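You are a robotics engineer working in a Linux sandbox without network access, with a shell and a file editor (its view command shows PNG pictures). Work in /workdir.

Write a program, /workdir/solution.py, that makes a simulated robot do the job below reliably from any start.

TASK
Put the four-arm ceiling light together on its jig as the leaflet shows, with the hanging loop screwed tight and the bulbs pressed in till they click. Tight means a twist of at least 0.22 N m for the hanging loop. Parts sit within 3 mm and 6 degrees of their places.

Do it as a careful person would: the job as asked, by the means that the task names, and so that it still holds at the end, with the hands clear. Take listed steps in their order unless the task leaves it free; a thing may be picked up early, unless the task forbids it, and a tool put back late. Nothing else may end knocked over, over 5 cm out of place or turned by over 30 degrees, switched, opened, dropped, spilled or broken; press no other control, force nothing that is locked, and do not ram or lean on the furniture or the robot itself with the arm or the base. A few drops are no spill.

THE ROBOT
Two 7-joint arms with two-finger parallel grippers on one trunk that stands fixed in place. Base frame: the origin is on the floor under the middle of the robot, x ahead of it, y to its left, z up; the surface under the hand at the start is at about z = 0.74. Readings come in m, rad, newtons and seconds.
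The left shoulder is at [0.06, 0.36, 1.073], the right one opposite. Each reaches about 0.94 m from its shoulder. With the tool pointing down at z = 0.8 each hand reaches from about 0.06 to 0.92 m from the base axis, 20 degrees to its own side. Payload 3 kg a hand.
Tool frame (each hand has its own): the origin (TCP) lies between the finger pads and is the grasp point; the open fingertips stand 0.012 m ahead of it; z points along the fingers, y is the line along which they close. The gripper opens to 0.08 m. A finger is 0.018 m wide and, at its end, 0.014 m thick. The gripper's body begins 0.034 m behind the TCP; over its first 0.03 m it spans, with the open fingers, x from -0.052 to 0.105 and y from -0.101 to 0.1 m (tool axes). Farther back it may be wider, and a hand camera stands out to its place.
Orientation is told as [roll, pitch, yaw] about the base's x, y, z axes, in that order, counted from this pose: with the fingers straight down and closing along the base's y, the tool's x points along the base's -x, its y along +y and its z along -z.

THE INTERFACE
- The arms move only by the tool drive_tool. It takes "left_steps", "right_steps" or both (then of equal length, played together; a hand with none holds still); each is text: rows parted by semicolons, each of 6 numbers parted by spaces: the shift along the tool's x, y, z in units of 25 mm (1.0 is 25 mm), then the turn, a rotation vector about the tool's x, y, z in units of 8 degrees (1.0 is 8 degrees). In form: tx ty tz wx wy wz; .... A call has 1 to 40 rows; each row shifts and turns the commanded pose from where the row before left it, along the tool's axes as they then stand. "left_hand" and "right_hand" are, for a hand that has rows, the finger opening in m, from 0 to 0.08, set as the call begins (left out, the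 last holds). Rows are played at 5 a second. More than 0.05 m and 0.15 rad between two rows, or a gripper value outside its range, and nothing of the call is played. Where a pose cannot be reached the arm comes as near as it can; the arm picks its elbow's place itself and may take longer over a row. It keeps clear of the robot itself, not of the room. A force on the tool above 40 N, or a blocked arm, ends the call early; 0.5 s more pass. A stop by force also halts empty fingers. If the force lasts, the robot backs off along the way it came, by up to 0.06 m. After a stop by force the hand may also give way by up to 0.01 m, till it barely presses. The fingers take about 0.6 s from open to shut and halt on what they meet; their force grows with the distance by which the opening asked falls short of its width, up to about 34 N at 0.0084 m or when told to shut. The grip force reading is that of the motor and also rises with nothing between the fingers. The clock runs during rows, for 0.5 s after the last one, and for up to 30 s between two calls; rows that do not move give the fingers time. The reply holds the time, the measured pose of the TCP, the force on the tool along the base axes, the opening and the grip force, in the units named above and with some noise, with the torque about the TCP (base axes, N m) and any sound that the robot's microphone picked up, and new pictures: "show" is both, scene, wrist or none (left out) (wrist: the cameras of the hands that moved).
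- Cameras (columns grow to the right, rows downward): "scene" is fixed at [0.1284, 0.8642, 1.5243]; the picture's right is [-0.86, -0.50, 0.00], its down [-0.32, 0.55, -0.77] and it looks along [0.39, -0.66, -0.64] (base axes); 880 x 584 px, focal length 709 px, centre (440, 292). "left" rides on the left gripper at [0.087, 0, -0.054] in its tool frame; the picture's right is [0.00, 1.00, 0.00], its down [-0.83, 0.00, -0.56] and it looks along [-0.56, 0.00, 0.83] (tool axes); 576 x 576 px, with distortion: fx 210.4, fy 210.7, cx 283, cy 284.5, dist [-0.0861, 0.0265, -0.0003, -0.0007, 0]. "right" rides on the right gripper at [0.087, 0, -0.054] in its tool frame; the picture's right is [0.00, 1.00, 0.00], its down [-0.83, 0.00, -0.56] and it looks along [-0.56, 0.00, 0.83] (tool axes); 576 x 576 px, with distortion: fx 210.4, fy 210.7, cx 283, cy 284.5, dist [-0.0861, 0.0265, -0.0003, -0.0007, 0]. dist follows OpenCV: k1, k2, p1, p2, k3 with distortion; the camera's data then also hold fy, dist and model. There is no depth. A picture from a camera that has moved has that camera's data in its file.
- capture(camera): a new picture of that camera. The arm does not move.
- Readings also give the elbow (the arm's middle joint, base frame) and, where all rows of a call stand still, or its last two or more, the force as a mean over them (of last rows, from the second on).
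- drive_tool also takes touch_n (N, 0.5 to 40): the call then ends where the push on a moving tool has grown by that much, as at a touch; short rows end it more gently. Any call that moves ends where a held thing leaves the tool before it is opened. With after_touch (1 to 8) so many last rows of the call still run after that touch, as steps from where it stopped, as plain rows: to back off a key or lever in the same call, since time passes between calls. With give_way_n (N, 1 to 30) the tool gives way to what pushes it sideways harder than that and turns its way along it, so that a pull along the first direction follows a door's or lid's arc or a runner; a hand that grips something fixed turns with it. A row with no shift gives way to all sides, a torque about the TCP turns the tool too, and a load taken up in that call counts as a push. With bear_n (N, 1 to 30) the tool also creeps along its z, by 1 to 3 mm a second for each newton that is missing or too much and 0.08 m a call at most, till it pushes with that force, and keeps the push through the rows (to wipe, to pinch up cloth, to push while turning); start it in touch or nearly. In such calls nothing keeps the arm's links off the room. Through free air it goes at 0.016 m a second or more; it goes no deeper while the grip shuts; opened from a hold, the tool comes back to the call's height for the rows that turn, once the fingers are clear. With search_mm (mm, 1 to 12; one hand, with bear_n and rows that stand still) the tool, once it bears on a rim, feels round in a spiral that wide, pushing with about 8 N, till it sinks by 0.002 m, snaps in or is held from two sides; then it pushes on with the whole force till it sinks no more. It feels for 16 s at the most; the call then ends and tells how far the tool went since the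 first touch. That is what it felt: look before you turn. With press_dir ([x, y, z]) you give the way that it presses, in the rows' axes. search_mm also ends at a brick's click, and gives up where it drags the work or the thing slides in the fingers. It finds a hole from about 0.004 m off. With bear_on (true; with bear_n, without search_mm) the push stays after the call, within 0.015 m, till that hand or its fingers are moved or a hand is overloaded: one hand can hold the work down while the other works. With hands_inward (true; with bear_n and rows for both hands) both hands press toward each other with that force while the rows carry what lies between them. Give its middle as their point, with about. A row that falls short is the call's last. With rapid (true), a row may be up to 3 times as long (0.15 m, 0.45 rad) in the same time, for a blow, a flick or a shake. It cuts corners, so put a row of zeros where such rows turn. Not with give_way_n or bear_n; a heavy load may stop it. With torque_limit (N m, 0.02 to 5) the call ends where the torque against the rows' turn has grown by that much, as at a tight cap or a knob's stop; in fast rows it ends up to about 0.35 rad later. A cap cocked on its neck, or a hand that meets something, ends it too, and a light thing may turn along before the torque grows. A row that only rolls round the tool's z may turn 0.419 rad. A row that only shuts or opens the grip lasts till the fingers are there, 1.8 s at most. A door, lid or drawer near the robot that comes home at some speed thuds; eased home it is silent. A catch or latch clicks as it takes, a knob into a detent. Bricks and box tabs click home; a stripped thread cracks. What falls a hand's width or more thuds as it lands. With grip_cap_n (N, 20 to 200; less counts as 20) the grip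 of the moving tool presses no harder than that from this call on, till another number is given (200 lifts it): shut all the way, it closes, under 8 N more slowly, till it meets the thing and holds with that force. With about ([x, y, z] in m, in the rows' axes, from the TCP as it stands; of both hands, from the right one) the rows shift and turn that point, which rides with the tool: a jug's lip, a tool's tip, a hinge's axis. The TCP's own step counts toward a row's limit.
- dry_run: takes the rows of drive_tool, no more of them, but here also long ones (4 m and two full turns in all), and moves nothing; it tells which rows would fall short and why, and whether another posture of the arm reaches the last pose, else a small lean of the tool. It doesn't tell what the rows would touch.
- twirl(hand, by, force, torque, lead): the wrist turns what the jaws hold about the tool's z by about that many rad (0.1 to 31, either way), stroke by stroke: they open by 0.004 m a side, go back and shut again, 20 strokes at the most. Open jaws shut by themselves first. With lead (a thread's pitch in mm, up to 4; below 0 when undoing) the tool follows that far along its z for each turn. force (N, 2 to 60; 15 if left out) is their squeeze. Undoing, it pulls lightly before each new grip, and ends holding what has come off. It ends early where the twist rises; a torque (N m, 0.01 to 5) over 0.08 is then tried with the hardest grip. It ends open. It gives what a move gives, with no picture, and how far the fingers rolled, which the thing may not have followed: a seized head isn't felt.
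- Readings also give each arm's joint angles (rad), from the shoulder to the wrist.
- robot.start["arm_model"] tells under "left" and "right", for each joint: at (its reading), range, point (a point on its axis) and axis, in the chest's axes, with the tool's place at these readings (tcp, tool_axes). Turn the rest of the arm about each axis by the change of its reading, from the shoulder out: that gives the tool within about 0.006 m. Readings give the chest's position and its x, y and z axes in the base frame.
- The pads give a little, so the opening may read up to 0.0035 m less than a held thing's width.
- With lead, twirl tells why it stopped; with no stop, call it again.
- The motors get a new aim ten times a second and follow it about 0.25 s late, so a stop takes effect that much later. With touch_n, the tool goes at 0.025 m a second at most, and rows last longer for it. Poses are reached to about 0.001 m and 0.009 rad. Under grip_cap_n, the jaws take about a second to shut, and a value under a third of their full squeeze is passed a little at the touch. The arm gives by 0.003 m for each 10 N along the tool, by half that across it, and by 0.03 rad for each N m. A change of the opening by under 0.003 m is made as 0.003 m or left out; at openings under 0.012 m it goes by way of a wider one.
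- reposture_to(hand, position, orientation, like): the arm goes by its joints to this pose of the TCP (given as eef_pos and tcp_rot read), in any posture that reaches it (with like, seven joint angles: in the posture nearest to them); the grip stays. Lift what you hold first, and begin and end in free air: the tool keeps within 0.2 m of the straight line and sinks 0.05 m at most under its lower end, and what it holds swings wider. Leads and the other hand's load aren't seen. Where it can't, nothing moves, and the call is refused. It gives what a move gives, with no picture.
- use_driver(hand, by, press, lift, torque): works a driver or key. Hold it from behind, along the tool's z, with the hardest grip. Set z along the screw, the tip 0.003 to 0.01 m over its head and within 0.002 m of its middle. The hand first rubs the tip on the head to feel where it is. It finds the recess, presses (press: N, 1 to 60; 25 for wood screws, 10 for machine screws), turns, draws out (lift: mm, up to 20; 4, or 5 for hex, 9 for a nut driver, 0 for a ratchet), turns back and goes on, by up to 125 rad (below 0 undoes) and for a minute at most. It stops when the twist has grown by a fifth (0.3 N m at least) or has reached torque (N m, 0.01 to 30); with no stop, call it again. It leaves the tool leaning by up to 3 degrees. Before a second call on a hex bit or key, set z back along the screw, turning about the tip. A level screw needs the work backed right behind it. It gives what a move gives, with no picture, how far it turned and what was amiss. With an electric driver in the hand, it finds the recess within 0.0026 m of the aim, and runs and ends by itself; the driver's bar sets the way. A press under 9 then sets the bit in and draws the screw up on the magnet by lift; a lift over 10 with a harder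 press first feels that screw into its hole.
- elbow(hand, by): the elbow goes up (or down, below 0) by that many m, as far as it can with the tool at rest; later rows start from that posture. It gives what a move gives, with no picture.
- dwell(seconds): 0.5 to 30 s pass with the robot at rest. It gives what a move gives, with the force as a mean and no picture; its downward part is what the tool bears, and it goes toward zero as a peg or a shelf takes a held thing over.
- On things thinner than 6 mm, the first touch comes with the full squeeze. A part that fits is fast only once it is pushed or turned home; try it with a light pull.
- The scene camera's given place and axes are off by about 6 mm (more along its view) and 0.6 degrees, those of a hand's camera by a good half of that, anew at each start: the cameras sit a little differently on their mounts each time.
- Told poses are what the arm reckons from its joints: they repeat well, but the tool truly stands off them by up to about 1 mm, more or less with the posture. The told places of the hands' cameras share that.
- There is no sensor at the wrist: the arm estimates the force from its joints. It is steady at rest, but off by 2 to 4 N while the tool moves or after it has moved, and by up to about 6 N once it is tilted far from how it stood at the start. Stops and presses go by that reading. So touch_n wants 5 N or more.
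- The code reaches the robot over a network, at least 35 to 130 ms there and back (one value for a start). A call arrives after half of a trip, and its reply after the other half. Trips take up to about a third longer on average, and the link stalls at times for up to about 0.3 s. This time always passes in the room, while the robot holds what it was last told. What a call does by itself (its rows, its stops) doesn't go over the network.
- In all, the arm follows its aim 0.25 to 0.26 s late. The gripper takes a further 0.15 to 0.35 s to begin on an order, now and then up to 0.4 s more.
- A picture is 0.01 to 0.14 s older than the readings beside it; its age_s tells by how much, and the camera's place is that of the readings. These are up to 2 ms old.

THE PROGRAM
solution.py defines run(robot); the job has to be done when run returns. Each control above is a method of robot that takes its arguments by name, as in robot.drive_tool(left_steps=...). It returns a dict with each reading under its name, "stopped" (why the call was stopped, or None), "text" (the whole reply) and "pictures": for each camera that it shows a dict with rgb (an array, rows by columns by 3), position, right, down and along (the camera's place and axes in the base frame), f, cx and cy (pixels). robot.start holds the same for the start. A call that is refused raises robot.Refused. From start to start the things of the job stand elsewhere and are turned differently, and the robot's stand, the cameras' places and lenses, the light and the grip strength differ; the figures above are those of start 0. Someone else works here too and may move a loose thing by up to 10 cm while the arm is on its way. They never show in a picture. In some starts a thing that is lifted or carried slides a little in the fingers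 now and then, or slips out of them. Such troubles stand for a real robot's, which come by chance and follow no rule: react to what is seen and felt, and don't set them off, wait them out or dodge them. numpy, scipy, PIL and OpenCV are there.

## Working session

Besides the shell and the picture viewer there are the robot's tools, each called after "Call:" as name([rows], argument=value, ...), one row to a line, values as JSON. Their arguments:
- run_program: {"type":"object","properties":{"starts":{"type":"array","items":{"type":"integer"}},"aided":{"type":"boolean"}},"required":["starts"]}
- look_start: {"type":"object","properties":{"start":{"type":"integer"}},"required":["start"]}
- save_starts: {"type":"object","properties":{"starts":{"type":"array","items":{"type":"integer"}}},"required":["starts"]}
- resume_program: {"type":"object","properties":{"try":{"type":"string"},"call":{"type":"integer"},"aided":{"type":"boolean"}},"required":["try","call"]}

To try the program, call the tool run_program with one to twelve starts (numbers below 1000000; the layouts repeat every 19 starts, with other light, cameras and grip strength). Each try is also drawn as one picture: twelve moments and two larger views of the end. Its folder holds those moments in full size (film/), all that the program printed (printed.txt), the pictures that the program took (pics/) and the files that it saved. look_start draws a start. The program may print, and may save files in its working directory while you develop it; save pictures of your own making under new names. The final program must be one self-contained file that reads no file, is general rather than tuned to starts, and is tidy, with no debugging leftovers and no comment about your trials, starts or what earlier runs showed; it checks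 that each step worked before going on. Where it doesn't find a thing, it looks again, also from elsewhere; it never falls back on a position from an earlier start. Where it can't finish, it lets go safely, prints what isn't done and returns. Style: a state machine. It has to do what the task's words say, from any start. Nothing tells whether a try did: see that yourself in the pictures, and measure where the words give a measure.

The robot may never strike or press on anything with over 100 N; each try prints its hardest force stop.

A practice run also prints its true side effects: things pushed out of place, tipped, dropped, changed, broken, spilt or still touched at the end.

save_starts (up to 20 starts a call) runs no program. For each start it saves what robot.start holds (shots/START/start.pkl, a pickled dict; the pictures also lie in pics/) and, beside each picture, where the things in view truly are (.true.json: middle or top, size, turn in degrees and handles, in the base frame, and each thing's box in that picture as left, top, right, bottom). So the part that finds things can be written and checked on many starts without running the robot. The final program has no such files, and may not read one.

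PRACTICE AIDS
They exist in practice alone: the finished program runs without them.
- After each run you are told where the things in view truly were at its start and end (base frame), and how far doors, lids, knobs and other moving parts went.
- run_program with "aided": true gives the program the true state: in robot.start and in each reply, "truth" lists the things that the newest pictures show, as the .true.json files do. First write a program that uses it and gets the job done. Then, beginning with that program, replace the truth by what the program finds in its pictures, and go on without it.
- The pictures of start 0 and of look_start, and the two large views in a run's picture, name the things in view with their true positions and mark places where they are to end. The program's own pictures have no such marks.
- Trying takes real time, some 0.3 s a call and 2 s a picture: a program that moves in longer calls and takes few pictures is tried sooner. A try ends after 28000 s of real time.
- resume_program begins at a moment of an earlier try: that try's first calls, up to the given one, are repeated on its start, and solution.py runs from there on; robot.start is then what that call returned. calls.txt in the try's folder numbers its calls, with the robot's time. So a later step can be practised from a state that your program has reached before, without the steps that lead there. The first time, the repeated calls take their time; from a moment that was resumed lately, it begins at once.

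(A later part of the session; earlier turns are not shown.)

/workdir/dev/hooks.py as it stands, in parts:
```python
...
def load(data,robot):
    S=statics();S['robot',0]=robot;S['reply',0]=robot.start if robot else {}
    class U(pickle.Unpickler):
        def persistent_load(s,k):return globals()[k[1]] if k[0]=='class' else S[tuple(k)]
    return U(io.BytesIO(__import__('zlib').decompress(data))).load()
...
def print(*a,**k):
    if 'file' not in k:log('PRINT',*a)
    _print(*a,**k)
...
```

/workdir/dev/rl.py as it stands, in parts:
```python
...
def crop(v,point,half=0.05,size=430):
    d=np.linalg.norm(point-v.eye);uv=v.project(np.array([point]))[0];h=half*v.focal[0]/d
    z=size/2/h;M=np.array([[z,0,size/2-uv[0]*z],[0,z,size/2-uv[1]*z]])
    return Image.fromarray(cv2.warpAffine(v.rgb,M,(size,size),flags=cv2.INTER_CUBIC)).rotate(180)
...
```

```bash
cd /workdir; sed -n '61,67p' runs/057_start175/moves.txt | cut -c1-700; ls runs/057_start175/pics | sed -n 1,60p | tr '\n' ' '
```

```text
[  61  275.2] drive l 23 {'left_hand': 0.0} -> [628.6 203.1 844.2] [ -0.1   0.2 -89.7] F [-0.1  0.6 -0.3] T [-0.04, -0.05, 0.0] w 0.0 q [-0.099, 0.496, 0.368, 2.061, -0.297, 0.637, -1.096] 
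[  62  276.2] drive l 2 {'show': 'wrist'} -> [628.5 203.2 844.2] [ -0.1   0.2 -89.7] F [-1.  -0.1 -0.2] T [0.03, -0.14, -0.03] w 0.0 q [-0.099, 0.496, 0.368, 2.061, -0.297, 0.635, -1.096] 
[  63  277.9] drive l 5 {} -> [629.5 202.8 786.3] [ -0.1   0.2 -90.2] F [-0.1 -1.2  0.5] T [0.21, 0.15, -0.04] w 0.0 q [-0.058, 0.623, 0.312, 2.032, -0.361, 0.543, -1.061] 
[  64  279.6] drive l 11 {'touch_n': 5} -> [629.9 202.4 772.7] [ -0.1   0.2 -90.2] F [ 0.  -0.5  2.2] T [0.23, 0.22, -0.03] w 10.1 q [-0.044, 0.656, 0.298, 2.018, -0.375, 0.522, -1.051] ['stopped in row 7 (left hand): the force on the tool passed its limit at 40 N (the readings are from after the stop); the commanded pose is now the measured one']
[  65  280.8] drive l 3 {} -> [630.2 202.3 772.6] [  0.1   0.2 -90.2] F [ 1.7 -1.3  3.9] T [0.12, 0.3, -0.02] w 0.0 q [-0.045, 0.656, 0.298, 2.019, -0.377, 0.518, -1.051] 
[  66  286.4] drive l 25 {'touch_n': 15} -> [599.8 255.  772.1] [  0.    0.2 -90.2] F [ 0.2 -2.3  2.3] T [0.31, -0.09, -0.07] w 0.0 q [-0.134, 0.576, 0.29, 2.176, -0.386, 0.436, -1.112] 
[  67  287.9] drive l 5 {} -> [600.  254.9 820.6] [  0.    0.2 -90.2] F [-1.6  0.4  0.3] T [-0.1, -0.18, -0.29] w 0.0 q [-0.183, 0.461, 0.354, 2.204, -0.319, 0.524, -1.157] 
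000_left.json 000_left.png 000_right.json 000_right.png 000_scene.json 000_scene.png 006_left.json 006_left.png 009_left.json 009_left.png 012_left.json 012_left.png 015_left.json 015_left.png 019_left.json 019_left.png 022_left.json 022_left.png 026_left.json 026_left.png 029_left.json 029_left.png 037_right.json 037_right.png 040_right.json 040_right.png 043_right.json 043_right.png 045_right.json 045_right.png 050_right.json 050_right.png 053_right.json 053_right.png 057_right.json 057_right.png 060_right.json 060_right.png 064_right.json 064_right.png 072_right.json 072_right.png 075_right.json 075_right.png 077_right.json 077_right.png 086_left.json 086_left.png 094_left.json 094_left.png 096_left.json 096_left.png 099_left.json 099_left.png 102_left.json 102_left.png 109_left.json 109_left.png 111_left.json 111_left.png 
```

Call:
run_program(starts=[192,193,194,195,196,197,198,199,200,201,202,203])

```text
start 192: the program ran to its end; ended at 1935 s after 591 calls; force stops 0; side effects: none; picture: runs/058_start192/film.png
truly, at the start (base frame, m): light arm middle [0.647, 0.257, 0.777], turned -155.0 degrees; glass dish middle [0.797, 0.106, 0.747], turned 92.0 degrees; candle tube middle [0.671, -0.303, 0.76], turned 104.0 degrees; light arm middle [0.452, 0.267, 0.777], turned 32.0 degrees; glass dish middle [0.482, -0.11, 0.747], turned -171.0 degrees; candle tube middle [0.687, 0.025, 0.76], turned -44.0 degrees; light arm middle [0.542, 0.585, 0.777], turned -24.0 degrees; glass dish middle [0.604, -0.316, 0.747], turned 80.0 degrees; candle tube middle [0.755, -0.339, 0.76], turned -111.0 degrees; light arm middle [0.588, 0.348, 0.777], turned 0.0 degrees; glass dish middle [0.849, -0.394, 0.747], turned 48.0 degrees; candle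 tube middle [0.651, -0.246, 0.76], turned -179.0 degrees; brass column middle [0.747, 0.559, 0.783], turned -154.0 degrees; candle bulb middle [0.563, 0.117, 0.752], turned -134.0 degrees; candle bulb middle [0.913, -0.164, 0.752], turned 177.0 degrees; candle bulb middle [0.762, -0.187, 0.753], turned 60.0 degrees
truly, at the end (base frame, m): light arm middle [0.751, 0.08, 0.812], turned -44.0 degrees; glass dish middle [0.783, 0.05, 0.811], turned 51.0 degrees; candle tube middle [0.781, 0.05, 0.829], turned -136.0 degrees; light arm middle [0.65, 0.181, 0.812], turned 135.0 degrees; glass dish middle [0.782, 0.211, 0.811], turned 69.0 degrees; candle tube middle [0.781, 0.211, 0.829], turned 135.0 degrees; light arm middle [0.65, 0.081, 0.812], turned -135.0 degrees; glass dish middle [0.619, 0.213, 0.811], turned 19.0 degrees; candle tube middle [0.62, 0.212, 0.829], turned -20.0 degrees; light arm middle [0.75, 0.18, 0.812], turned 45.0 degrees; glass dish middle [0.619, 0.05, 0.811], turned -146.0 degrees; candle tube middle [0.618, 0.05, 0.829], turned -29.0 degrees; brass column middle [0.7, 0.13, 0.841], turned 173.0 degrees; candle bulb middle [0.62, 0.212, 0.868], turned 45.0 degrees; candle bulb middle [0.781, 0.211, 0.868], turned 91.0 degrees; candle bulb middle [0.782, 0.05, 0.868], turned -120.0 degrees
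The light is put together.

start 193: the program ran to its end; ended at 1744 s after 591 calls; force stops 0; side effects: none; picture: runs/058_start193/film.png
truly, at the start (base frame, m): light arm middle [0.499, -0.058, 0.777], turned 139.0 degrees; glass dish middle [0.562, -0.365, 0.747], turned -36.0 degrees; candle tube middle [0.715, -0.133, 0.76], turned -35.0 degrees; light arm middle [0.555, 0.067, 0.777], turned -141.0 degrees; glass dish middle [0.524, -0.477, 0.747], turned 60.0 degrees; candle tube middle [0.693, -0.211, 0.76], turned 98.0 degrees; light arm middle [0.69, 0.037, 0.777], turned 177.0 degrees; glass dish middle [0.895, -0.506, 0.747], turned -167.0 degrees; candle tube middle [0.579, -0.152, 0.76], turned 140.0 degrees; light arm middle [0.589, 0.252, 0.777], turned -56.0 degrees; glass dish middle [0.622, -0.239, 0.747], turned -93.0 degrees; candle tube middle [0.652, -0.594, 0.76], turned 167.0 degrees; brass column middle [0.874, 0.329, 0.783], turned 153.0 degrees; candle bulb middle [0.603, -0.479, 0.752], turned -33.0 degrees; candle bulb middle [0.806, -0.434, 0.752], turned -78.0 degrees; candle bulb middle [0.663, -0.344, 0.752], turned 51.0 degrees
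truly, at the end (base frame, m): light arm middle [0.599, -0.169, 0.812], turned -136.0 degrees; glass dish middle [0.732, -0.201, 0.811], turned -111.0 degrees; candle tube middle [0.732, -0.039, 0.829], turned 41.0 degrees; light arm middle [0.701, -0.07, 0.812], turned 45.0 degrees; glass dish middle [0.568, -0.038, 0.811], turned 166.0 degrees; candle tube middle [0.731, -0.201, 0.829], turned 30.0 degrees; light arm middle [0.7, -0.17, 0.812], turned -45.0 degrees; glass dish middle [0.568, -0.2, 0.811], turned -47.0 degrees; candle tube middle [0.568, -0.199, 0.829], turned 110.0 degrees; light arm middle [0.599, -0.07, 0.812], turned 136.0 degrees; glass dish middle [0.732, -0.039, 0.811], turned 147.0 degrees; candle tube middle [0.568, -0.039, 0.829], turned 168.0 degrees; brass column middle [0.65, -0.119, 0.841], turned 95.0 degrees; candle bulb middle [0.568, -0.199, 0.868], turned -74.0 degrees; candle bulb middle [0.731, -0.201, 0.868], turned -135.0 degrees; candle bulb middle [0.568, -0.039, 0.868], turned 180.0 degrees
The light is put together.

start 194: the program ran to its end; ended at 1905 s after 592 calls; force stops 0; side effects: none; picture: runs/058_start194/film.png
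truly, at the start (base frame, m): light arm middle [0.45, 0.268, 0.777], turned 76.0 degrees; glass dish middle [0.65, 0.012, 0.747], turned 80.0 degrees; candle tube middle [0.548, -0.079, 0.76], turned 21.0 degrees; light arm middle [0.828, 0.451, 0.777], turned -157.0 degrees; glass dish middle [0.571, -0.189, 0.747], turned -97.0 degrees; candle tube middle [0.867, -0.207, 0.76], turned -95.0 degrees; light arm middle [0.597, 0.395, 0.777], turned -172.0 degrees; glass dish middle [0.482, 0.086, 0.747], turned 58.0 degrees; candle tube middle [0.718, -0.024, 0.76], turned 168.0 degrees; light arm middle [0.589, 0.514, 0.777], turned 105.0 degrees; glass dish middle [0.675, -0.092, 0.747], turned 74.0 degrees; candle tube middle [0.817, -0.378, 0.76], turned 77.0 degrees; brass column middle [0.402, 0.486, 0.783], turned 96.0 degrees; candle bulb middle [0.485, -0.08, 0.752], turned 158.0 degrees; candle bulb middle [0.478, -0.213, 0.752], turned -81.0 degrees; candle bulb middle [0.427, -0.138, 0.752], turned 67.0 degrees
truly, at the end (base frame, m): light arm middle [0.6, 0.18, 0.812], turned 135.0 degrees; glass dish middle [0.732, 0.212, 0.811], turned -22.0 degrees; candle tube middle [0.568, 0.049, 0.829], turned 6.0 degrees; light arm middle [0.599, 0.08, 0.812], turned -135.0 degrees; glass dish middle [0.731, 0.048, 0.811], turned 24.0 degrees; candle tube middle [0.732, 0.048, 0.829], turned -153.0 degrees; light arm middle [0.7, 0.08, 0.812], turned -45.0 degrees; glass dish middle [0.57, 0.212, 0.811], turned 178.0 degrees; candle tube middle [0.73, 0.211, 0.829], turned 169.0 degrees; light arm middle [0.7, 0.18, 0.812], turned 45.0 degrees; glass dish middle [0.569, 0.05, 0.811], turned 74.0 degrees; candle tube middle [0.57, 0.212, 0.829], turned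 137.0 degrees; brass column middle [0.651, 0.13, 0.841], turned 15.0 degrees; candle bulb middle [0.568, 0.05, 0.868], turned -75.0 degrees; candle bulb middle [0.569, 0.212, 0.868], turned 45.0 degrees; candle bulb middle [0.731, 0.049, 0.868], turned -135.0 degrees
The light is put together.

start 195: the program ran to its end; ended at 1804 s after 574 calls; force stops 0; side effects: none; picture: runs/058_start195/film.png
truly, at the start (base frame, m): light arm middle [0.428, 0.058, 0.777], turned 73.0 degrees; glass dish middle [0.536, -0.15, 0.747], turned -113.0 degrees; candle tube middle [0.474, -0.237, 0.76], turned -47.0 degrees; light arm middle [0.642, 0.022, 0.777], turned -113.0 degrees; glass dish middle [0.591, -0.461, 0.747], turned -49.0 degrees; candle tube middle [0.528, 0.059, 0.76], turned 52.0 degrees; light arm middle [0.693, 0.336, 0.777], turned -95.0 degrees; glass dish middle [0.86, -0.437, 0.747], turned 14.0 degrees; candle tube middle [0.681, -0.24, 0.76], turned -46.0 degrees; light arm middle [0.686, 0.151, 0.777], turned -59.0 degrees; glass dish middle [0.456, -0.431, 0.747], turned -39.0 degrees; candle tube middle [0.585, -0.258, 0.76], turned -116.0 degrees; brass column middle [0.873, 0.252, 0.783], turned 38.0 degrees; candle bulb middle [0.829, -0.525, 0.752], turned -109.0 degrees; candle bulb middle [0.787, -0.425, 0.752], turned 170.0 degrees; candle bulb middle [0.69, -0.349, 0.752], turned -78.0 degrees
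truly, at the end (base frame, m): light arm middle [0.7, -0.17, 0.812], turned -45.0 degrees; glass dish middle [0.568, -0.201, 0.811], turned 21.0 degrees; candle tube middle [0.57, -0.038, 0.829], turned 103.0 degrees; light arm middle [0.701, -0.07, 0.812], turned 44.0 degrees; glass dish middle [0.57, -0.039, 0.811], turned 41.0 degrees; candle tube middle [0.733, -0.039, 0.829], turned 82.0 degrees; light arm middle [0.599, -0.17, 0.812], turned -135.0 degrees; glass dish middle [0.732, -0.038, 0.811], turned -31.0 degrees; candle tube middle [0.731, -0.201, 0.829], turned -106.0 degrees; light arm middle [0.6, -0.07, 0.812], turned 134.0 degrees; glass dish middle [0.731, -0.201, 0.811], turned -39.0 degrees; candle tube middle [0.568, -0.2, 0.829], turned -117.0 degrees; brass column middle [0.65, -0.12, 0.841], turned 37.0 degrees; candle bulb middle [0.57, -0.038, 0.868], turned 45.0 degrees; candle bulb middle [0.731, -0.201, 0.868], turned -135.0 degrees; candle bulb middle [0.568, -0.2, 0.868], turned -75.0 degrees
The light is put together.

start 196: the program ran to its end; ended at 1985 s after 652 calls; force stops 0; side effects: none; picture: runs/058_start196/film.png
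truly, at the start (base frame, m): light arm middle [0.533, 0.514, 0.777], turned -33.0 degrees; glass dish middle [0.587, -0.252, 0.747], turned -112.0 degrees; candle tube middle [0.562, -0.126, 0.76], turned -157.0 degrees; light arm middle [0.46, 0.17, 0.777], turned 79.0 degrees; glass dish middle [0.353, -0.092, 0.747], turned -128.0 degrees; candle tube middle [0.843, -0.135, 0.76], turned 46.0 degrees; light arm middle [0.662, 0.358, 0.777], turned 167.0 degrees; glass dish middle [0.686, -0.067, 0.747], turned 99.0 degrees; candle tube middle [0.706, -0.293, 0.76], turned 115.0 degrees; light arm middle [0.539, 0.622, 0.777], turned -27.0 degrees; glass dish middle [0.925, -0.224, 0.747], turned -165.0 degrees; candle tube middle [0.509, -0.194, 0.76], turned 125.0 degrees; brass column middle [0.748, 0.562, 0.783], turned -47.0 degrees; candle bulb middle [0.652, 0.085, 0.752], turned 24.0 degrees; candle bulb middle [0.616, -0.026, 0.752], turned 3.0 degrees; candle bulb middle [0.386, 0.106, 0.752], turned 105.0 degrees
truly, at the end (base frame, m): light arm middle [0.6, 0.131, 0.812], turned -135.0 degrees; glass dish middle [0.568, 0.262, 0.811], turned 114.0 degrees; candle tube middle [0.569, 0.1, 0.829], turned 74.0 degrees; light arm middle [0.6, 0.23, 0.812], turned 135.0 degrees; glass dish middle [0.57, 0.099, 0.811], turned -146.0 degrees; candle tube middle [0.731, 0.098, 0.829], turned -13.0 degrees; light arm middle [0.7, 0.13, 0.812], turned -46.0 degrees; glass dish middle [0.731, 0.097, 0.811], turned 130.0 degrees; candle tube middle [0.568, 0.261, 0.829], turned -154.0 degrees; light arm middle [0.7, 0.23, 0.812], turned 45.0 degrees; glass dish middle [0.731, 0.261, 0.811], turned 31.0 degrees; candle tube middle [0.731, 0.261, 0.829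], turned 5.0 degrees; brass column middle [0.65, 0.18, 0.841], turned -69.0 degrees; candle bulb middle [0.73, 0.098, 0.868], turned -120.0 degrees; candle bulb middle [0.569, 0.099, 0.868], turned -75.0 degrees; candle bulb middle [0.568, 0.261, 0.868], turned 45.0 degrees
The arm slipped out of the fingers.
The arm slipped out of the fingers.
The column slipped out of the fingers.
The candle tube slipped out of the fingers.
The light is put together.

start 197: the program ran to its end; ended at 1873 s after 625 calls; force stops 0; side effects: none; picture: runs/058_start197/film.png
truly, at the start (base frame, m): light arm middle [0.879, 0.335, 0.777], turned -29.0 degrees; glass dish middle [0.601, -0.169, 0.747], turned 112.0 degrees; candle tube middle [0.604, -0.241, 0.76], turned 82.0 degrees; light arm middle [0.664, 0.168, 0.777], turned -30.0 degrees; glass dish middle [0.566, -0.386, 0.747], turned 66.0 degrees; candle tube middle [0.817, -0.349, 0.76], turned 35.0 degrees; light arm middle [0.499, 0.055, 0.777], turned 27.0 degrees; glass dish middle [0.646, 0.057, 0.747], turned 130.0 degrees; candle tube middle [0.726, -0.2, 0.76], turned 8.0 degrees; light arm middle [0.485, 0.242, 0.777], turned 68.0 degrees; glass dish middle [0.4, -0.107, 0.747], turned 125.0 degrees; candle tube middle [0.541, -0.058, 0.76], turned -111.0 degrees; brass column middle [0.701, 0.431, 0.783], turned -99.0 degrees; candle bulb middle [0.38, -0.275, 0.752], turned -62.0 degrees; candle bulb middle [0.901, -0.431, 0.752], turned 13.0 degrees; candle bulb middle [0.641, -0.5, 0.752], turned -2.0 degrees
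truly, at the end (base frame, m): light arm middle [0.6, -0.07, 0.812], turned -135.0 degrees; glass dish middle [0.569, -0.102, 0.811], turned 96.0 degrees; candle tube middle [0.569, 0.061, 0.829], turned -170.0 degrees; light arm middle [0.701, 0.03, 0.812], turned 45.0 degrees; glass dish middle [0.732, 0.062, 0.811], turned -114.0 degrees; candle tube middle [0.731, -0.101, 0.829], turned 140.0 degrees; light arm middle [0.6, 0.03, 0.812], turned 135.0 degrees; glass dish middle [0.73, -0.101, 0.811], turned -105.0 degrees; candle tube middle [0.569, -0.101, 0.829], turned 53.0 degrees; light arm middle [0.7, -0.07, 0.812], turned -45.0 degrees; glass dish middle [0.569, 0.062, 0.811], turned -174.0 degrees; candle tube middle [0.732, 0.061, 0.829], turned 77.0 degrees; brass column middle [0.65, -0.02, 0.841], turned -127.0 degrees; candle bulb middle [0.569, -0.101, 0.868], turned -76.0 degrees; candle bulb middle [0.732, 0.061, 0.868], turned 87.0 degrees; candle bulb middle [0.731, -0.101, 0.868], turned -119.0 degrees
The column slipped out of the fingers.
The light is put together.

start 198: the program ran to its end; ended at 1949 s after 619 calls; force stops 0; side effects: none; picture: runs/058_start198/film.png
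truly, at the start (base frame, m): light arm middle [0.612, 0.243, 0.777], turned -22.0 degrees; glass dish middle [0.583, -0.095, 0.747], turned -5.0 degrees; candle tube middle [0.645, -0.024, 0.76], turned 150.0 degrees; light arm middle [0.782, 0.29, 0.777], turned -138.0 degrees; glass dish middle [0.665, -0.412, 0.747], turned 91.0 degrees; candle tube middle [0.587, -0.415, 0.76], turned 19.0 degrees; light arm middle [0.617, 0.368, 0.777], turned -119.0 degrees; glass dish middle [0.77, -0.054, 0.747], turned 99.0 degrees; candle tube middle [0.777, 0.114, 0.76], turned -104.0 degrees; light arm middle [0.558, 0.026, 0.777], turned 117.0 degrees; glass dish middle [0.65, -0.187, 0.747], turned -85.0 degrees; candle tube middle [0.747, -0.252, 0.76], turned -82.0 degrees; brass column middle [0.923, 0.41, 0.783], turned -39.0 degrees; candle bulb middle [0.492, -0.233, 0.752], turned -71.0 degrees; candle bulb middle [0.892, -0.385, 0.752], turned 103.0 degrees; candle bulb middle [0.815, -0.267, 0.752], turned 56.0 degrees
truly, at the end (base frame, m): light arm middle [0.8, -0.02, 0.812], turned -44.0 degrees; glass dish middle [0.669, -0.05, 0.811], turned -80.0 degrees; candle tube middle [0.669, -0.05, 0.829], turned -165.0 degrees; light arm middle [0.8, 0.08, 0.812], turned 45.0 degrees; glass dish middle [0.67, 0.113, 0.811], turned -134.0 degrees; candle tube middle [0.669, 0.113, 0.829], turned -177.0 degrees; light arm middle [0.7, -0.019, 0.812], turned -135.0 degrees; glass dish middle [0.832, 0.111, 0.811], turned 90.0 degrees; candle tube middle [0.832, 0.112, 0.829], turned -163.0 degrees; light arm middle [0.7, 0.081, 0.812], turned 135.0 degrees; glass dish middle [0.831, -0.05, 0.811], turned 125.0 degrees; candle tube middle [0.831, -0.05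, 0.829], turned 114.0 degrees; brass column middle [0.75, 0.03, 0.841], turned -24.0 degrees; candle bulb middle [0.67, 0.112, 0.868], turned 60.0 degrees; candle bulb middle [0.831, 0.111, 0.868], turned 89.0 degrees; candle bulb middle [0.669, -0.05, 0.868], turned -91.0 degrees
The dish slipped out of the fingers.
The light is put together.

start 199: the program ran to its end; ended at 1913 s after 614 calls; force stops 0; side effects: none; picture: runs/058_start199/film.png
truly, at the start (base frame, m): light arm middle [0.401, 0.179, 0.777], turned 161.0 degrees; glass dish middle [0.598, -0.28, 0.747], turned 137.0 degrees; candle tube middle [0.756, -0.129, 0.76], turned 24.0 degrees; light arm middle [0.564, 0.296, 0.777], turned 63.0 degrees; glass dish middle [0.884, -0.317, 0.747], turned -174.0 degrees; candle tube middle [0.598, 0.069, 0.76], turned -78.0 degrees; light arm middle [0.646, 0.255, 0.777], turned 76.0 degrees; glass dish middle [0.699, -0.253, 0.747], turned 83.0 degrees; candle tube middle [0.515, 0.091, 0.76], turned 142.0 degrees; light arm middle [0.849, 0.313, 0.777], turned 20.0 degrees; glass dish middle [0.412, -0.222, 0.747], turned -146.0 degrees; candle tube middle [0.467, -0.051, 0.76], turned -28.0 degrees; brass column middle [0.668, 0.077, 0.783], turned 86.0 degrees; candle bulb middle [0.812, -0.317, 0.752], turned -26.0 degrees; candle bulb middle [0.62, -0.383, 0.752], turned 153.0 degrees; candle bulb middle [0.486, -0.408, 0.752], turned 18.0 degrees
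truly, at the end (base frame, m): light arm middle [0.7, -0.07, 0.812], turned -45.0 degrees; glass dish middle [0.57, -0.1, 0.811], turned 93.0 degrees; candle tube middle [0.73, 0.062, 0.829], turned -139.0 degrees; light arm middle [0.7, 0.031, 0.812], turned 46.0 degrees; glass dish middle [0.731, 0.062, 0.811], turned 142.0 degrees; candle tube middle [0.731, -0.101, 0.829], turned 13.0 degrees; light arm middle [0.601, 0.031, 0.812], turned 134.0 degrees; glass dish middle [0.731, -0.101, 0.811], turned 69.0 degrees; candle tube middle [0.569, -0.101, 0.829], turned -97.0 degrees; light arm middle [0.6, -0.07, 0.812], turned -135.0 degrees; glass dish middle [0.57, 0.062, 0.811], turned -71.0 degrees; candle tube middle [0.57, 0.062, 0.829], turned -178.0 degrees; brass column middle [0.651, -0.02, 0.841], turned -21.0 degrees; candle bulb middle [0.57, 0.062, 0.868], turned 45.0 degrees; candle bulb middle [0.73, 0.062, 0.868], turned 75.0 degrees; candle bulb middle [0.569, -0.101, 0.868], turned -81.0 degrees
The light is put together.

start 200: the program ran to its end; ended at 1943 s after 608 calls; force stops 0; side effects: none; picture: runs/058_start200/film.png
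truly, at the start (base frame, m): light arm middle [0.715, 0.354, 0.777], turned -177.0 degrees; glass dish middle [0.599, -0.037, 0.747], turned -167.0 degrees; candle tube middle [0.771, -0.274, 0.76], turned 55.0 degrees; light arm middle [0.6, 0.06, 0.777], turned -12.0 degrees; glass dish middle [0.932, -0.382, 0.747], turned 28.0 degrees; candle tube middle [0.598, -0.337, 0.76], turned 125.0 degrees; light arm middle [0.778, 0.135, 0.777], turned 91.0 degrees; glass dish middle [0.511, -0.521, 0.747], turned -35.0 degrees; candle tube middle [0.662, -0.243, 0.76], turned 55.0 degrees; light arm middle [0.696, 0.206, 0.777], turned 88.0 degrees; glass dish middle [0.518, -0.163, 0.747], turned 73.0 degrees; candle tube middle [0.595, -0.172, 0.76], turned -89.0 degrees; brass column middle [0.575, 0.276, 0.783], turned 6.0 degrees; candle bulb middle [0.494, -0.265, 0.752], turned -54.0 degrees; candle bulb middle [0.535, -0.394, 0.752], turned 161.0 degrees; candle bulb middle [0.585, -0.267, 0.752], turned -136.0 degrees
truly, at the end (base frame, m): light arm middle [0.75, -0.02, 0.812], turned 45.0 degrees; glass dish middle [0.781, -0.152, 0.811], turned 173.0 degrees; candle tube middle [0.781, -0.151, 0.829], turned 146.0 degrees; light arm middle [0.75, -0.12, 0.812], turned -46.0 degrees; glass dish middle [0.782, 0.011, 0.811], turned 99.0 degrees; candle tube middle [0.619, 0.011, 0.829], turned 170.0 degrees; light arm middle [0.65, -0.119, 0.812], turned -136.0 degrees; glass dish middle [0.619, 0.012, 0.811], turned 75.0 degrees; candle tube middle [0.619, -0.15, 0.829], turned -95.0 degrees; light arm middle [0.65, -0.02, 0.812], turned 135.0 degrees; glass dish middle [0.618, -0.151, 0.811], turned -152.0 degrees; candle tube middle [0.782,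 0.011, 0.829], turned 90.0 degrees; brass column middle [0.701, -0.07, 0.841], turned 157.0 degrees; candle bulb middle [0.78, -0.152, 0.868], turned -119.0 degrees; candle bulb middle [0.618, -0.15, 0.868], turned -75.0 degrees; candle bulb middle [0.782, 0.01, 0.868], turned 90.0 degrees
The light is put together.

start 201: the program ran to its end; ended at 1904 s after 635 calls; force stops 0; side effects: none; picture: runs/058_start201/film.png
truly, at the start (base frame, m): light arm middle [0.738, 0.386, 0.777], turned -128.0 degrees; glass dish middle [0.522, 0.085, 0.747], turned -65.0 degrees; candle tube middle [0.563, -0.34, 0.76], turned -67.0 degrees; light arm middle [0.471, 0.187, 0.777], turned -15.0 degrees; glass dish middle [0.631, -0.202, 0.747], turned 159.0 degrees; candle tube middle [0.734, -0.19, 0.76], turned -66.0 degrees; light arm middle [0.638, 0.41, 0.777], turned -85.0 degrees; glass dish middle [0.538, -0.06, 0.747], turned -12.0 degrees; candle tube middle [0.622, -0.334, 0.76], turned 75.0 degrees; light arm middle [0.946, 0.213, 0.777], turned 178.0 degrees; glass dish middle [0.642, -0.103, 0.747], turned 170.0 degrees; candle tube middle [0.511, -0.364, 0.76], turned -78.0 degrees; brass column middle [0.657, 0.228, 0.783], turned 64.0 degrees; candle bulb middle [0.447, -0.139, 0.752], turned 175.0 degrees; candle bulb middle [0.555, -0.187, 0.752], turned 6.0 degrees; candle bulb middle [0.659, -0.483, 0.752], turned -133.0 degrees
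truly, at the end (base frame, m): light arm middle [0.7, 0.03, 0.812], turned 45.0 degrees; glass dish middle [0.569, 0.062, 0.811], turned 56.0 degrees; candle tube middle [0.569, -0.101, 0.829], turned -141.0 degrees; light arm middle [0.7, -0.07, 0.812], turned -45.0 degrees; glass dish middle [0.569, -0.102, 0.811], turned 85.0 degrees; candle tube middle [0.732, 0.06, 0.829], turned -36.0 degrees; light arm middle [0.6, -0.07, 0.812], turned -134.0 degrees; glass dish middle [0.731, -0.101, 0.811], turned -27.0 degrees; candle tube middle [0.569, 0.061, 0.829], turned 165.0 degrees; light arm middle [0.6, 0.031, 0.812], turned 135.0 degrees; glass dish middle [0.732, 0.06, 0.811], turned 135.0 degrees; candle tube middle [0.731, -0.101, 0.829], turned -92.0 degrees; brass column middle [0.65, -0.02, 0.841], turned 18.0 degrees; candle bulb middle [0.731, 0.061, 0.868], turned 75.0 degrees; candle bulb middle [0.57, -0.101, 0.868], turned -75.0 degrees; candle bulb middle [0.731, -0.101, 0.868], turned 13.0 degrees
The dish slipped out of the fingers.
The light is put together.

start 202: the program ran to its end; ended at 1698 s after 566 calls; force stops 0; side effects: none; picture: runs/058_start202/film.png
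truly, at the start (base frame, m): light arm middle [0.543, 0.134, 0.777], turned -101.0 degrees; glass dish middle [0.741, 0.005, 0.747], turned 75.0 degrees; candle tube middle [0.538, -0.079, 0.76], turned 67.0 degrees; light arm middle [0.468, -0.006, 0.777], turned 65.0 degrees; glass dish middle [0.462, -0.159, 0.747], turned 68.0 degrees; candle tube middle [0.599, -0.233, 0.76], turned 130.0 degrees; light arm middle [0.714, 0.277, 0.777], turned 52.0 degrees; glass dish middle [0.713, -0.151, 0.747], turned 7.0 degrees; candle tube middle [0.645, -0.332, 0.76], turned -95.0 degrees; light arm middle [0.602, 0.331, 0.777], turned 133.0 degrees; glass dish middle [0.844, -0.467, 0.747], turned 123.0 degrees; candle tube middle [0.584, -0.309, 0.76], turned 88.0 degrees; brass column middle [0.738, 0.44, 0.783], turned -35.0 degrees; candle bulb middle [0.515, -0.247, 0.752], turned -58.0 degrees; candle bulb middle [0.504, -0.364, 0.752], turned -45.0 degrees; candle bulb middle [0.842, -0.332, 0.752], turned -27.0 degrees
truly, at the end (base frame, m): light arm middle [0.6, -0.07, 0.812], turned -135.0 degrees; glass dish middle [0.569, 0.061, 0.811], turned 89.0 degrees; candle tube middle [0.731, 0.061, 0.829], turned 143.0 degrees; light arm middle [0.6, 0.03, 0.812], turned 135.0 degrees; glass dish middle [0.57, -0.101, 0.811], turned 68.0 degrees; candle tube middle [0.569, -0.1, 0.829], turned 71.0 degrees; light arm middle [0.7, -0.07, 0.812], turned -45.0 degrees; glass dish middle [0.732, -0.101, 0.811], turned 84.0 degrees; candle tube middle [0.731, -0.1, 0.829], turned -124.0 degrees; light arm middle [0.7, 0.03, 0.812], turned 45.0 degrees; glass dish middle [0.731, 0.061, 0.811], turned 153.0 degrees; candle tube middle [0.569, 0.062, 0.829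], turned 118.0 degrees; brass column middle [0.65, -0.02, 0.841], turned -82.0 degrees; candle bulb middle [0.731, -0.101, 0.868], turned -120.0 degrees; candle bulb middle [0.731, 0.061, 0.868], turned 119.0 degrees; candle bulb middle [0.569, 0.062, 0.868], turned 45.0 degrees
The light is put together.

start 203: the program ran to its end; ended at 1781 s after 595 calls; force stops 0; side effects: none; picture: runs/058_start203/film.png
truly, at the start (base frame, m): light arm middle [0.613, 0.445, 0.777], turned -122.0 degrees; glass dish middle [0.475, -0.264, 0.747], turned 80.0 degrees; candle tube middle [0.528, -0.33, 0.76], turned 6.0 degrees; light arm middle [0.493, 0.126, 0.777], turned 171.0 degrees; glass dish middle [0.51, -0.031, 0.747], turned -16.0 degrees; candle tube middle [0.791, 0.118, 0.76], turned 78.0 degrees; light arm middle [0.734, 0.207, 0.777], turned -71.0 degrees; glass dish middle [0.934, -0.245, 0.747], turned -52.0 degrees; candle tube middle [0.917, -0.351, 0.76], turned -73.0 degrees; light arm middle [0.734, 0.52, 0.777], turned -64.0 degrees; glass dish middle [0.705, -0.203, 0.747], turned -112.0 degrees; candle tube middle [0.574, -0.141, 0.76], turned 127.0 degrees; brass column middle [0.918, 0.379, 0.783], turned -41.0 degrees; candle bulb middle [0.693, -0.055, 0.752], turned 11.0 degrees; candle bulb middle [0.789, -0.075, 0.752], turned 59.0 degrees; candle bulb middle [0.654, -0.127, 0.752], turned 64.0 degrees
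truly, at the end (base frame, m): light arm middle [0.649, 0.031, 0.812], turned -136.0 degrees; glass dish middle [0.782, 0.161, 0.811], turned -175.0 degrees; candle tube middle [0.782, -0.001, 0.829], turned -18.0 degrees; light arm middle [0.75, 0.03, 0.812], turned -45.0 degrees; glass dish middle [0.618, -0.001, 0.811], turned -6.0 degrees; candle tube middle [0.782, 0.161, 0.829], turned 94.0 degrees; light arm middle [0.751, 0.13, 0.812], turned 45.0 degrees; glass dish middle [0.781, -0.001, 0.811], turned 178.0 degrees; candle tube middle [0.618, 0.0, 0.829], turned 1.0 degrees; light arm middle [0.65, 0.13, 0.812], turned 136.0 degrees; glass dish middle [0.619, 0.161, 0.811], turned 109.0 degrees; candle tube middle [0.618, 0.16, 0.829], turned -96.0 degrees; brass column middle [0.7, 0.08, 0.841], turned -117.0 degrees; candle bulb middle [0.782, -0.001, 0.868], turned -120.0 degrees; candle bulb middle [0.618, 0.161, 0.868], turned 45.0 degrees; candle bulb middle [0.618, 0.0, 0.868], turned -90.0 degrees
The light is put together.
```

```bash
cd /workdir; python - <<'E'
from PIL import Image
im=Image.open('runs/058_start192/film.png'); print(im.size)
import os
print(sorted(os.listdir('runs/058_start192/film')))
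E
cat runs/058_start196/printed.txt
```

```text
(1280, 1000)
['00_0s.png', '01_51s.png', '02_122s.png', '03_208s.png', '04_300s.png', '05_427s.png', '06_670s.png', '07_932s.png', '08_1158s.png', '09_1356s.png', '10_1691s.png', '11_1935s.png']
The arm slipped out of the fingers.
The arm slipped out of the fingers.
The column slipped out of the fingers.
The candle tube slipped out of the fingers.
The light is put together.
```

View /workdir/runs/058_start196/film.png

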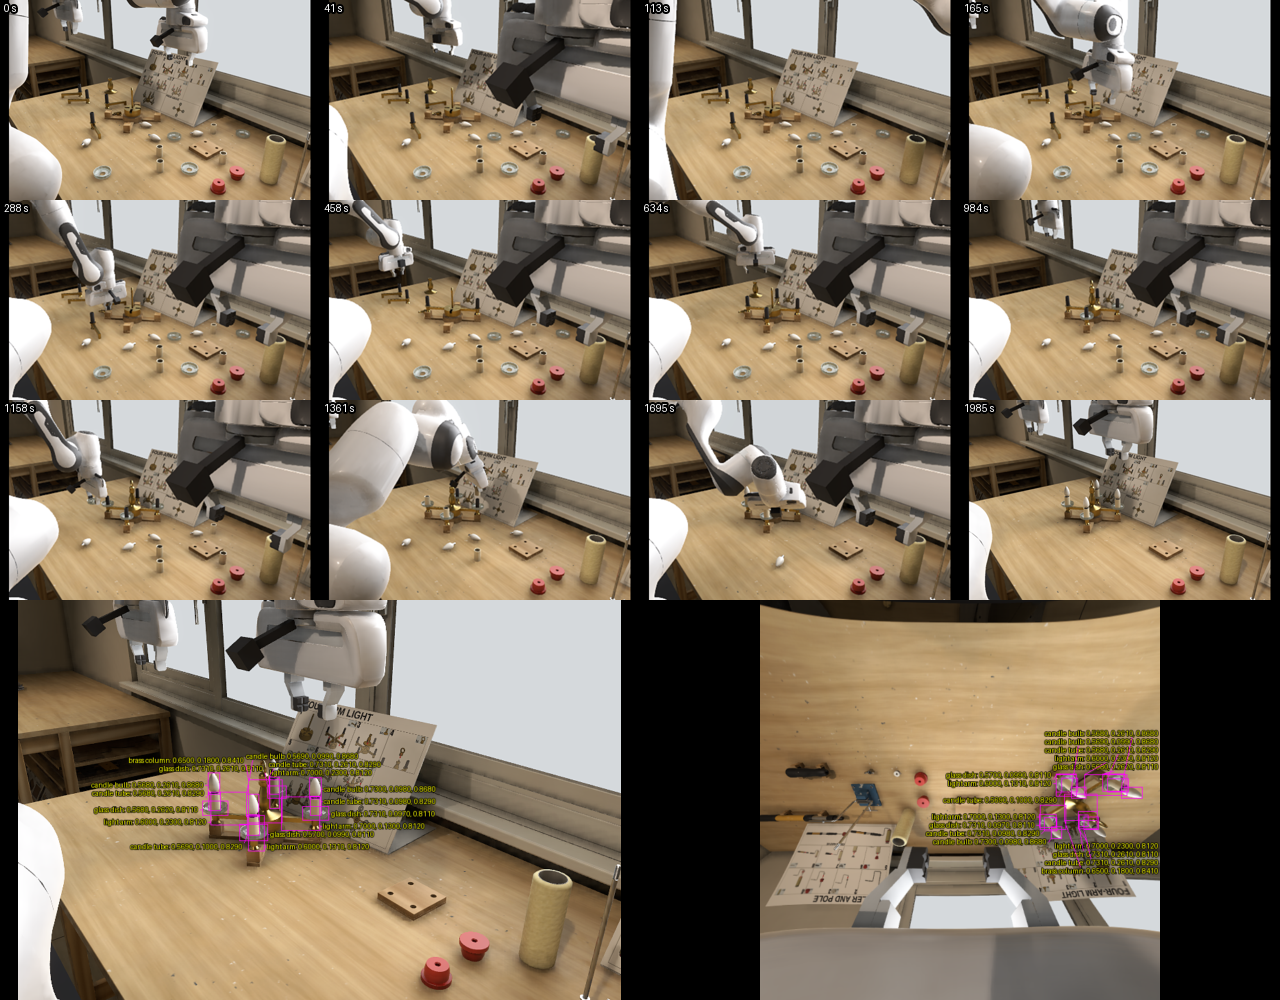

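```bash
cd /workdir; python - <<'E'
from PIL import Image, ImageDraw
import glob, json
tiles=[]
for s in range(192,204):
    f=sorted(glob.glob(f'runs/058_start{s}/film/*.png'))[-1]
    im=Image.open(f).convert('RGB'); tiles.append((s,im))
print(tiles[0][1].size)
W,H=tiles[0][1].size
M=Image.new('RGB',(4*440,3*300))
for i,(s,im) in enumerate(tiles):
    t=im.resize((440,int(440*H/W)))
    M.paste(t,((i%4)*440,(i//4)*300)); ImageDraw.Draw(M).text(((i%4)*440+4,(i//4)*300+4),str(s),fill='yellow')
M.save('dev/ends.png')
E
cat dev/last.py
```

```text
(640, 400)
exec(open('/workdir/dev/env.py').read())
run,a,b=sys.argv[1],int(sys.argv[2]),int(sys.argv[3]);ims=[]
for f in sorted(glob.glob(f'/workdir/runs/{run}/pics/*.png')):
    k=int(os.path.basename(f).split('_')[0])
    if a<=k<=b and 'scene' not in f:
        T=tool_from(f[:-3]+'json');print(os.path.basename(f),(T[:3,3]*1e3).round(),'lean %.0f yaw %.0f'%(math.degrees(math.acos(-T[2,2])),yaw_of(T)/DEG))
        im=Image.open(f).convert('RGB').crop((88,40,488,440)).rotate(180).resize((344,344));ImageDraw.Draw(im).text((4,4),str(k),fill='yellow');ims.append(im)
sheet(ims)
```

View /workdir/dev/ends.png

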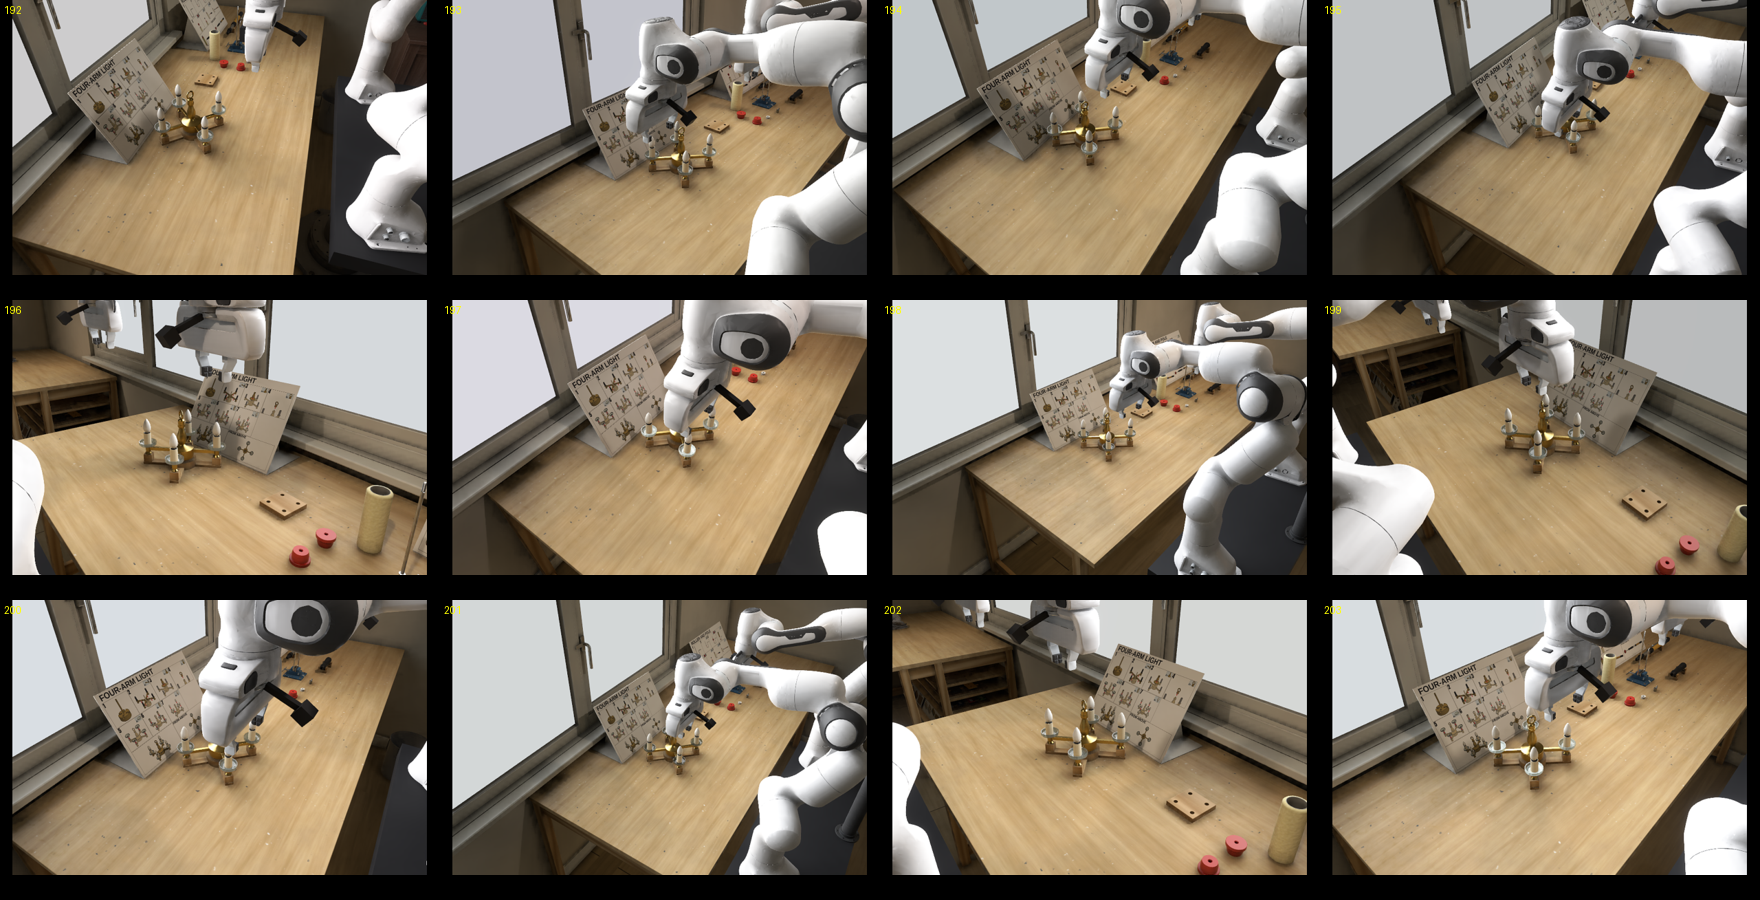

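```bash
cd /workdir; python - <<'E'
from PIL import Image, ImageDraw
import glob, json, os, numpy as np, cv2
C={192:(.70,.13),193:(.65,-.12),194:(.65,.13),195:(.65,-.12),196:(.65,.18),197:(.65,-.02),198:(.75,.03),199:(.65,-.02),200:(.70,-.07),201:(.65,-.02),202:(.65,-.02),203:(.70,.08)}
M=Image.new('RGB',(4*420,3*420))
for i,(s,c) in enumerate(C.items()):
    fs=[f for f in sorted(glob.glob(f'runs/058_start{s}/pics/*.png'),key=lambda f:int(os.path.basename(f).split('_')[0])) if 'scene' not in f]
    f=fs[-1]; d=json.load(open(f[:-3]+'json'))
    p=np.array([*c,.84])-d['position']; q=np.array([p@d['right'],p@d['down'],p@d['along']])
    u,v=d['cx']+d['f']*q[0]/q[2],d['cy']+d['f']*q[1]/q[2]; r=min(200,d['f']*0.16/np.linalg.norm(p))
    im=Image.open(f).convert('RGB').crop((int(u-r),int(v-r),int(u+r),int(v+r))).rotate(180).resize((420,420),Image.LANCZOS)
    ImageDraw.Draw(im).text((4,4),f'{s} {os.path.basename(f)}',fill='yellow'); M.paste(im,((i%4)*420,(i//4)*420))
M.save('dev/ends.png')
E
for s in 192 193 194 195 196 197 198 199 200 201 202 203; do echo $s $(grep -c twirl runs/058_start$s/calls.txt) $(tail -1 runs/058_start$s/calls.txt); done; ls runs/058_start192
```

```text
192 0 591 1935.4 s drive_tool
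193 0 591 1743.5 s drive_tool
194 0 592 1905.0 s drive_tool
195 0 574 1804.4 s drive_tool
196 0 652 1984.5 s drive_tool
197 0 625 1872.7 s drive_tool
198 0 619 1948.9 s drive_tool
199 0 614 1913.2 s drive_tool
200 0 608 1942.5 s drive_tool
201 0 635 1904.2 s drive_tool
202 0 566 1698.0 s drive_tool
203 0 595 1781.4 s drive_tool
calls.txt
film
film.png
pics
printed.txt
solution.py
```

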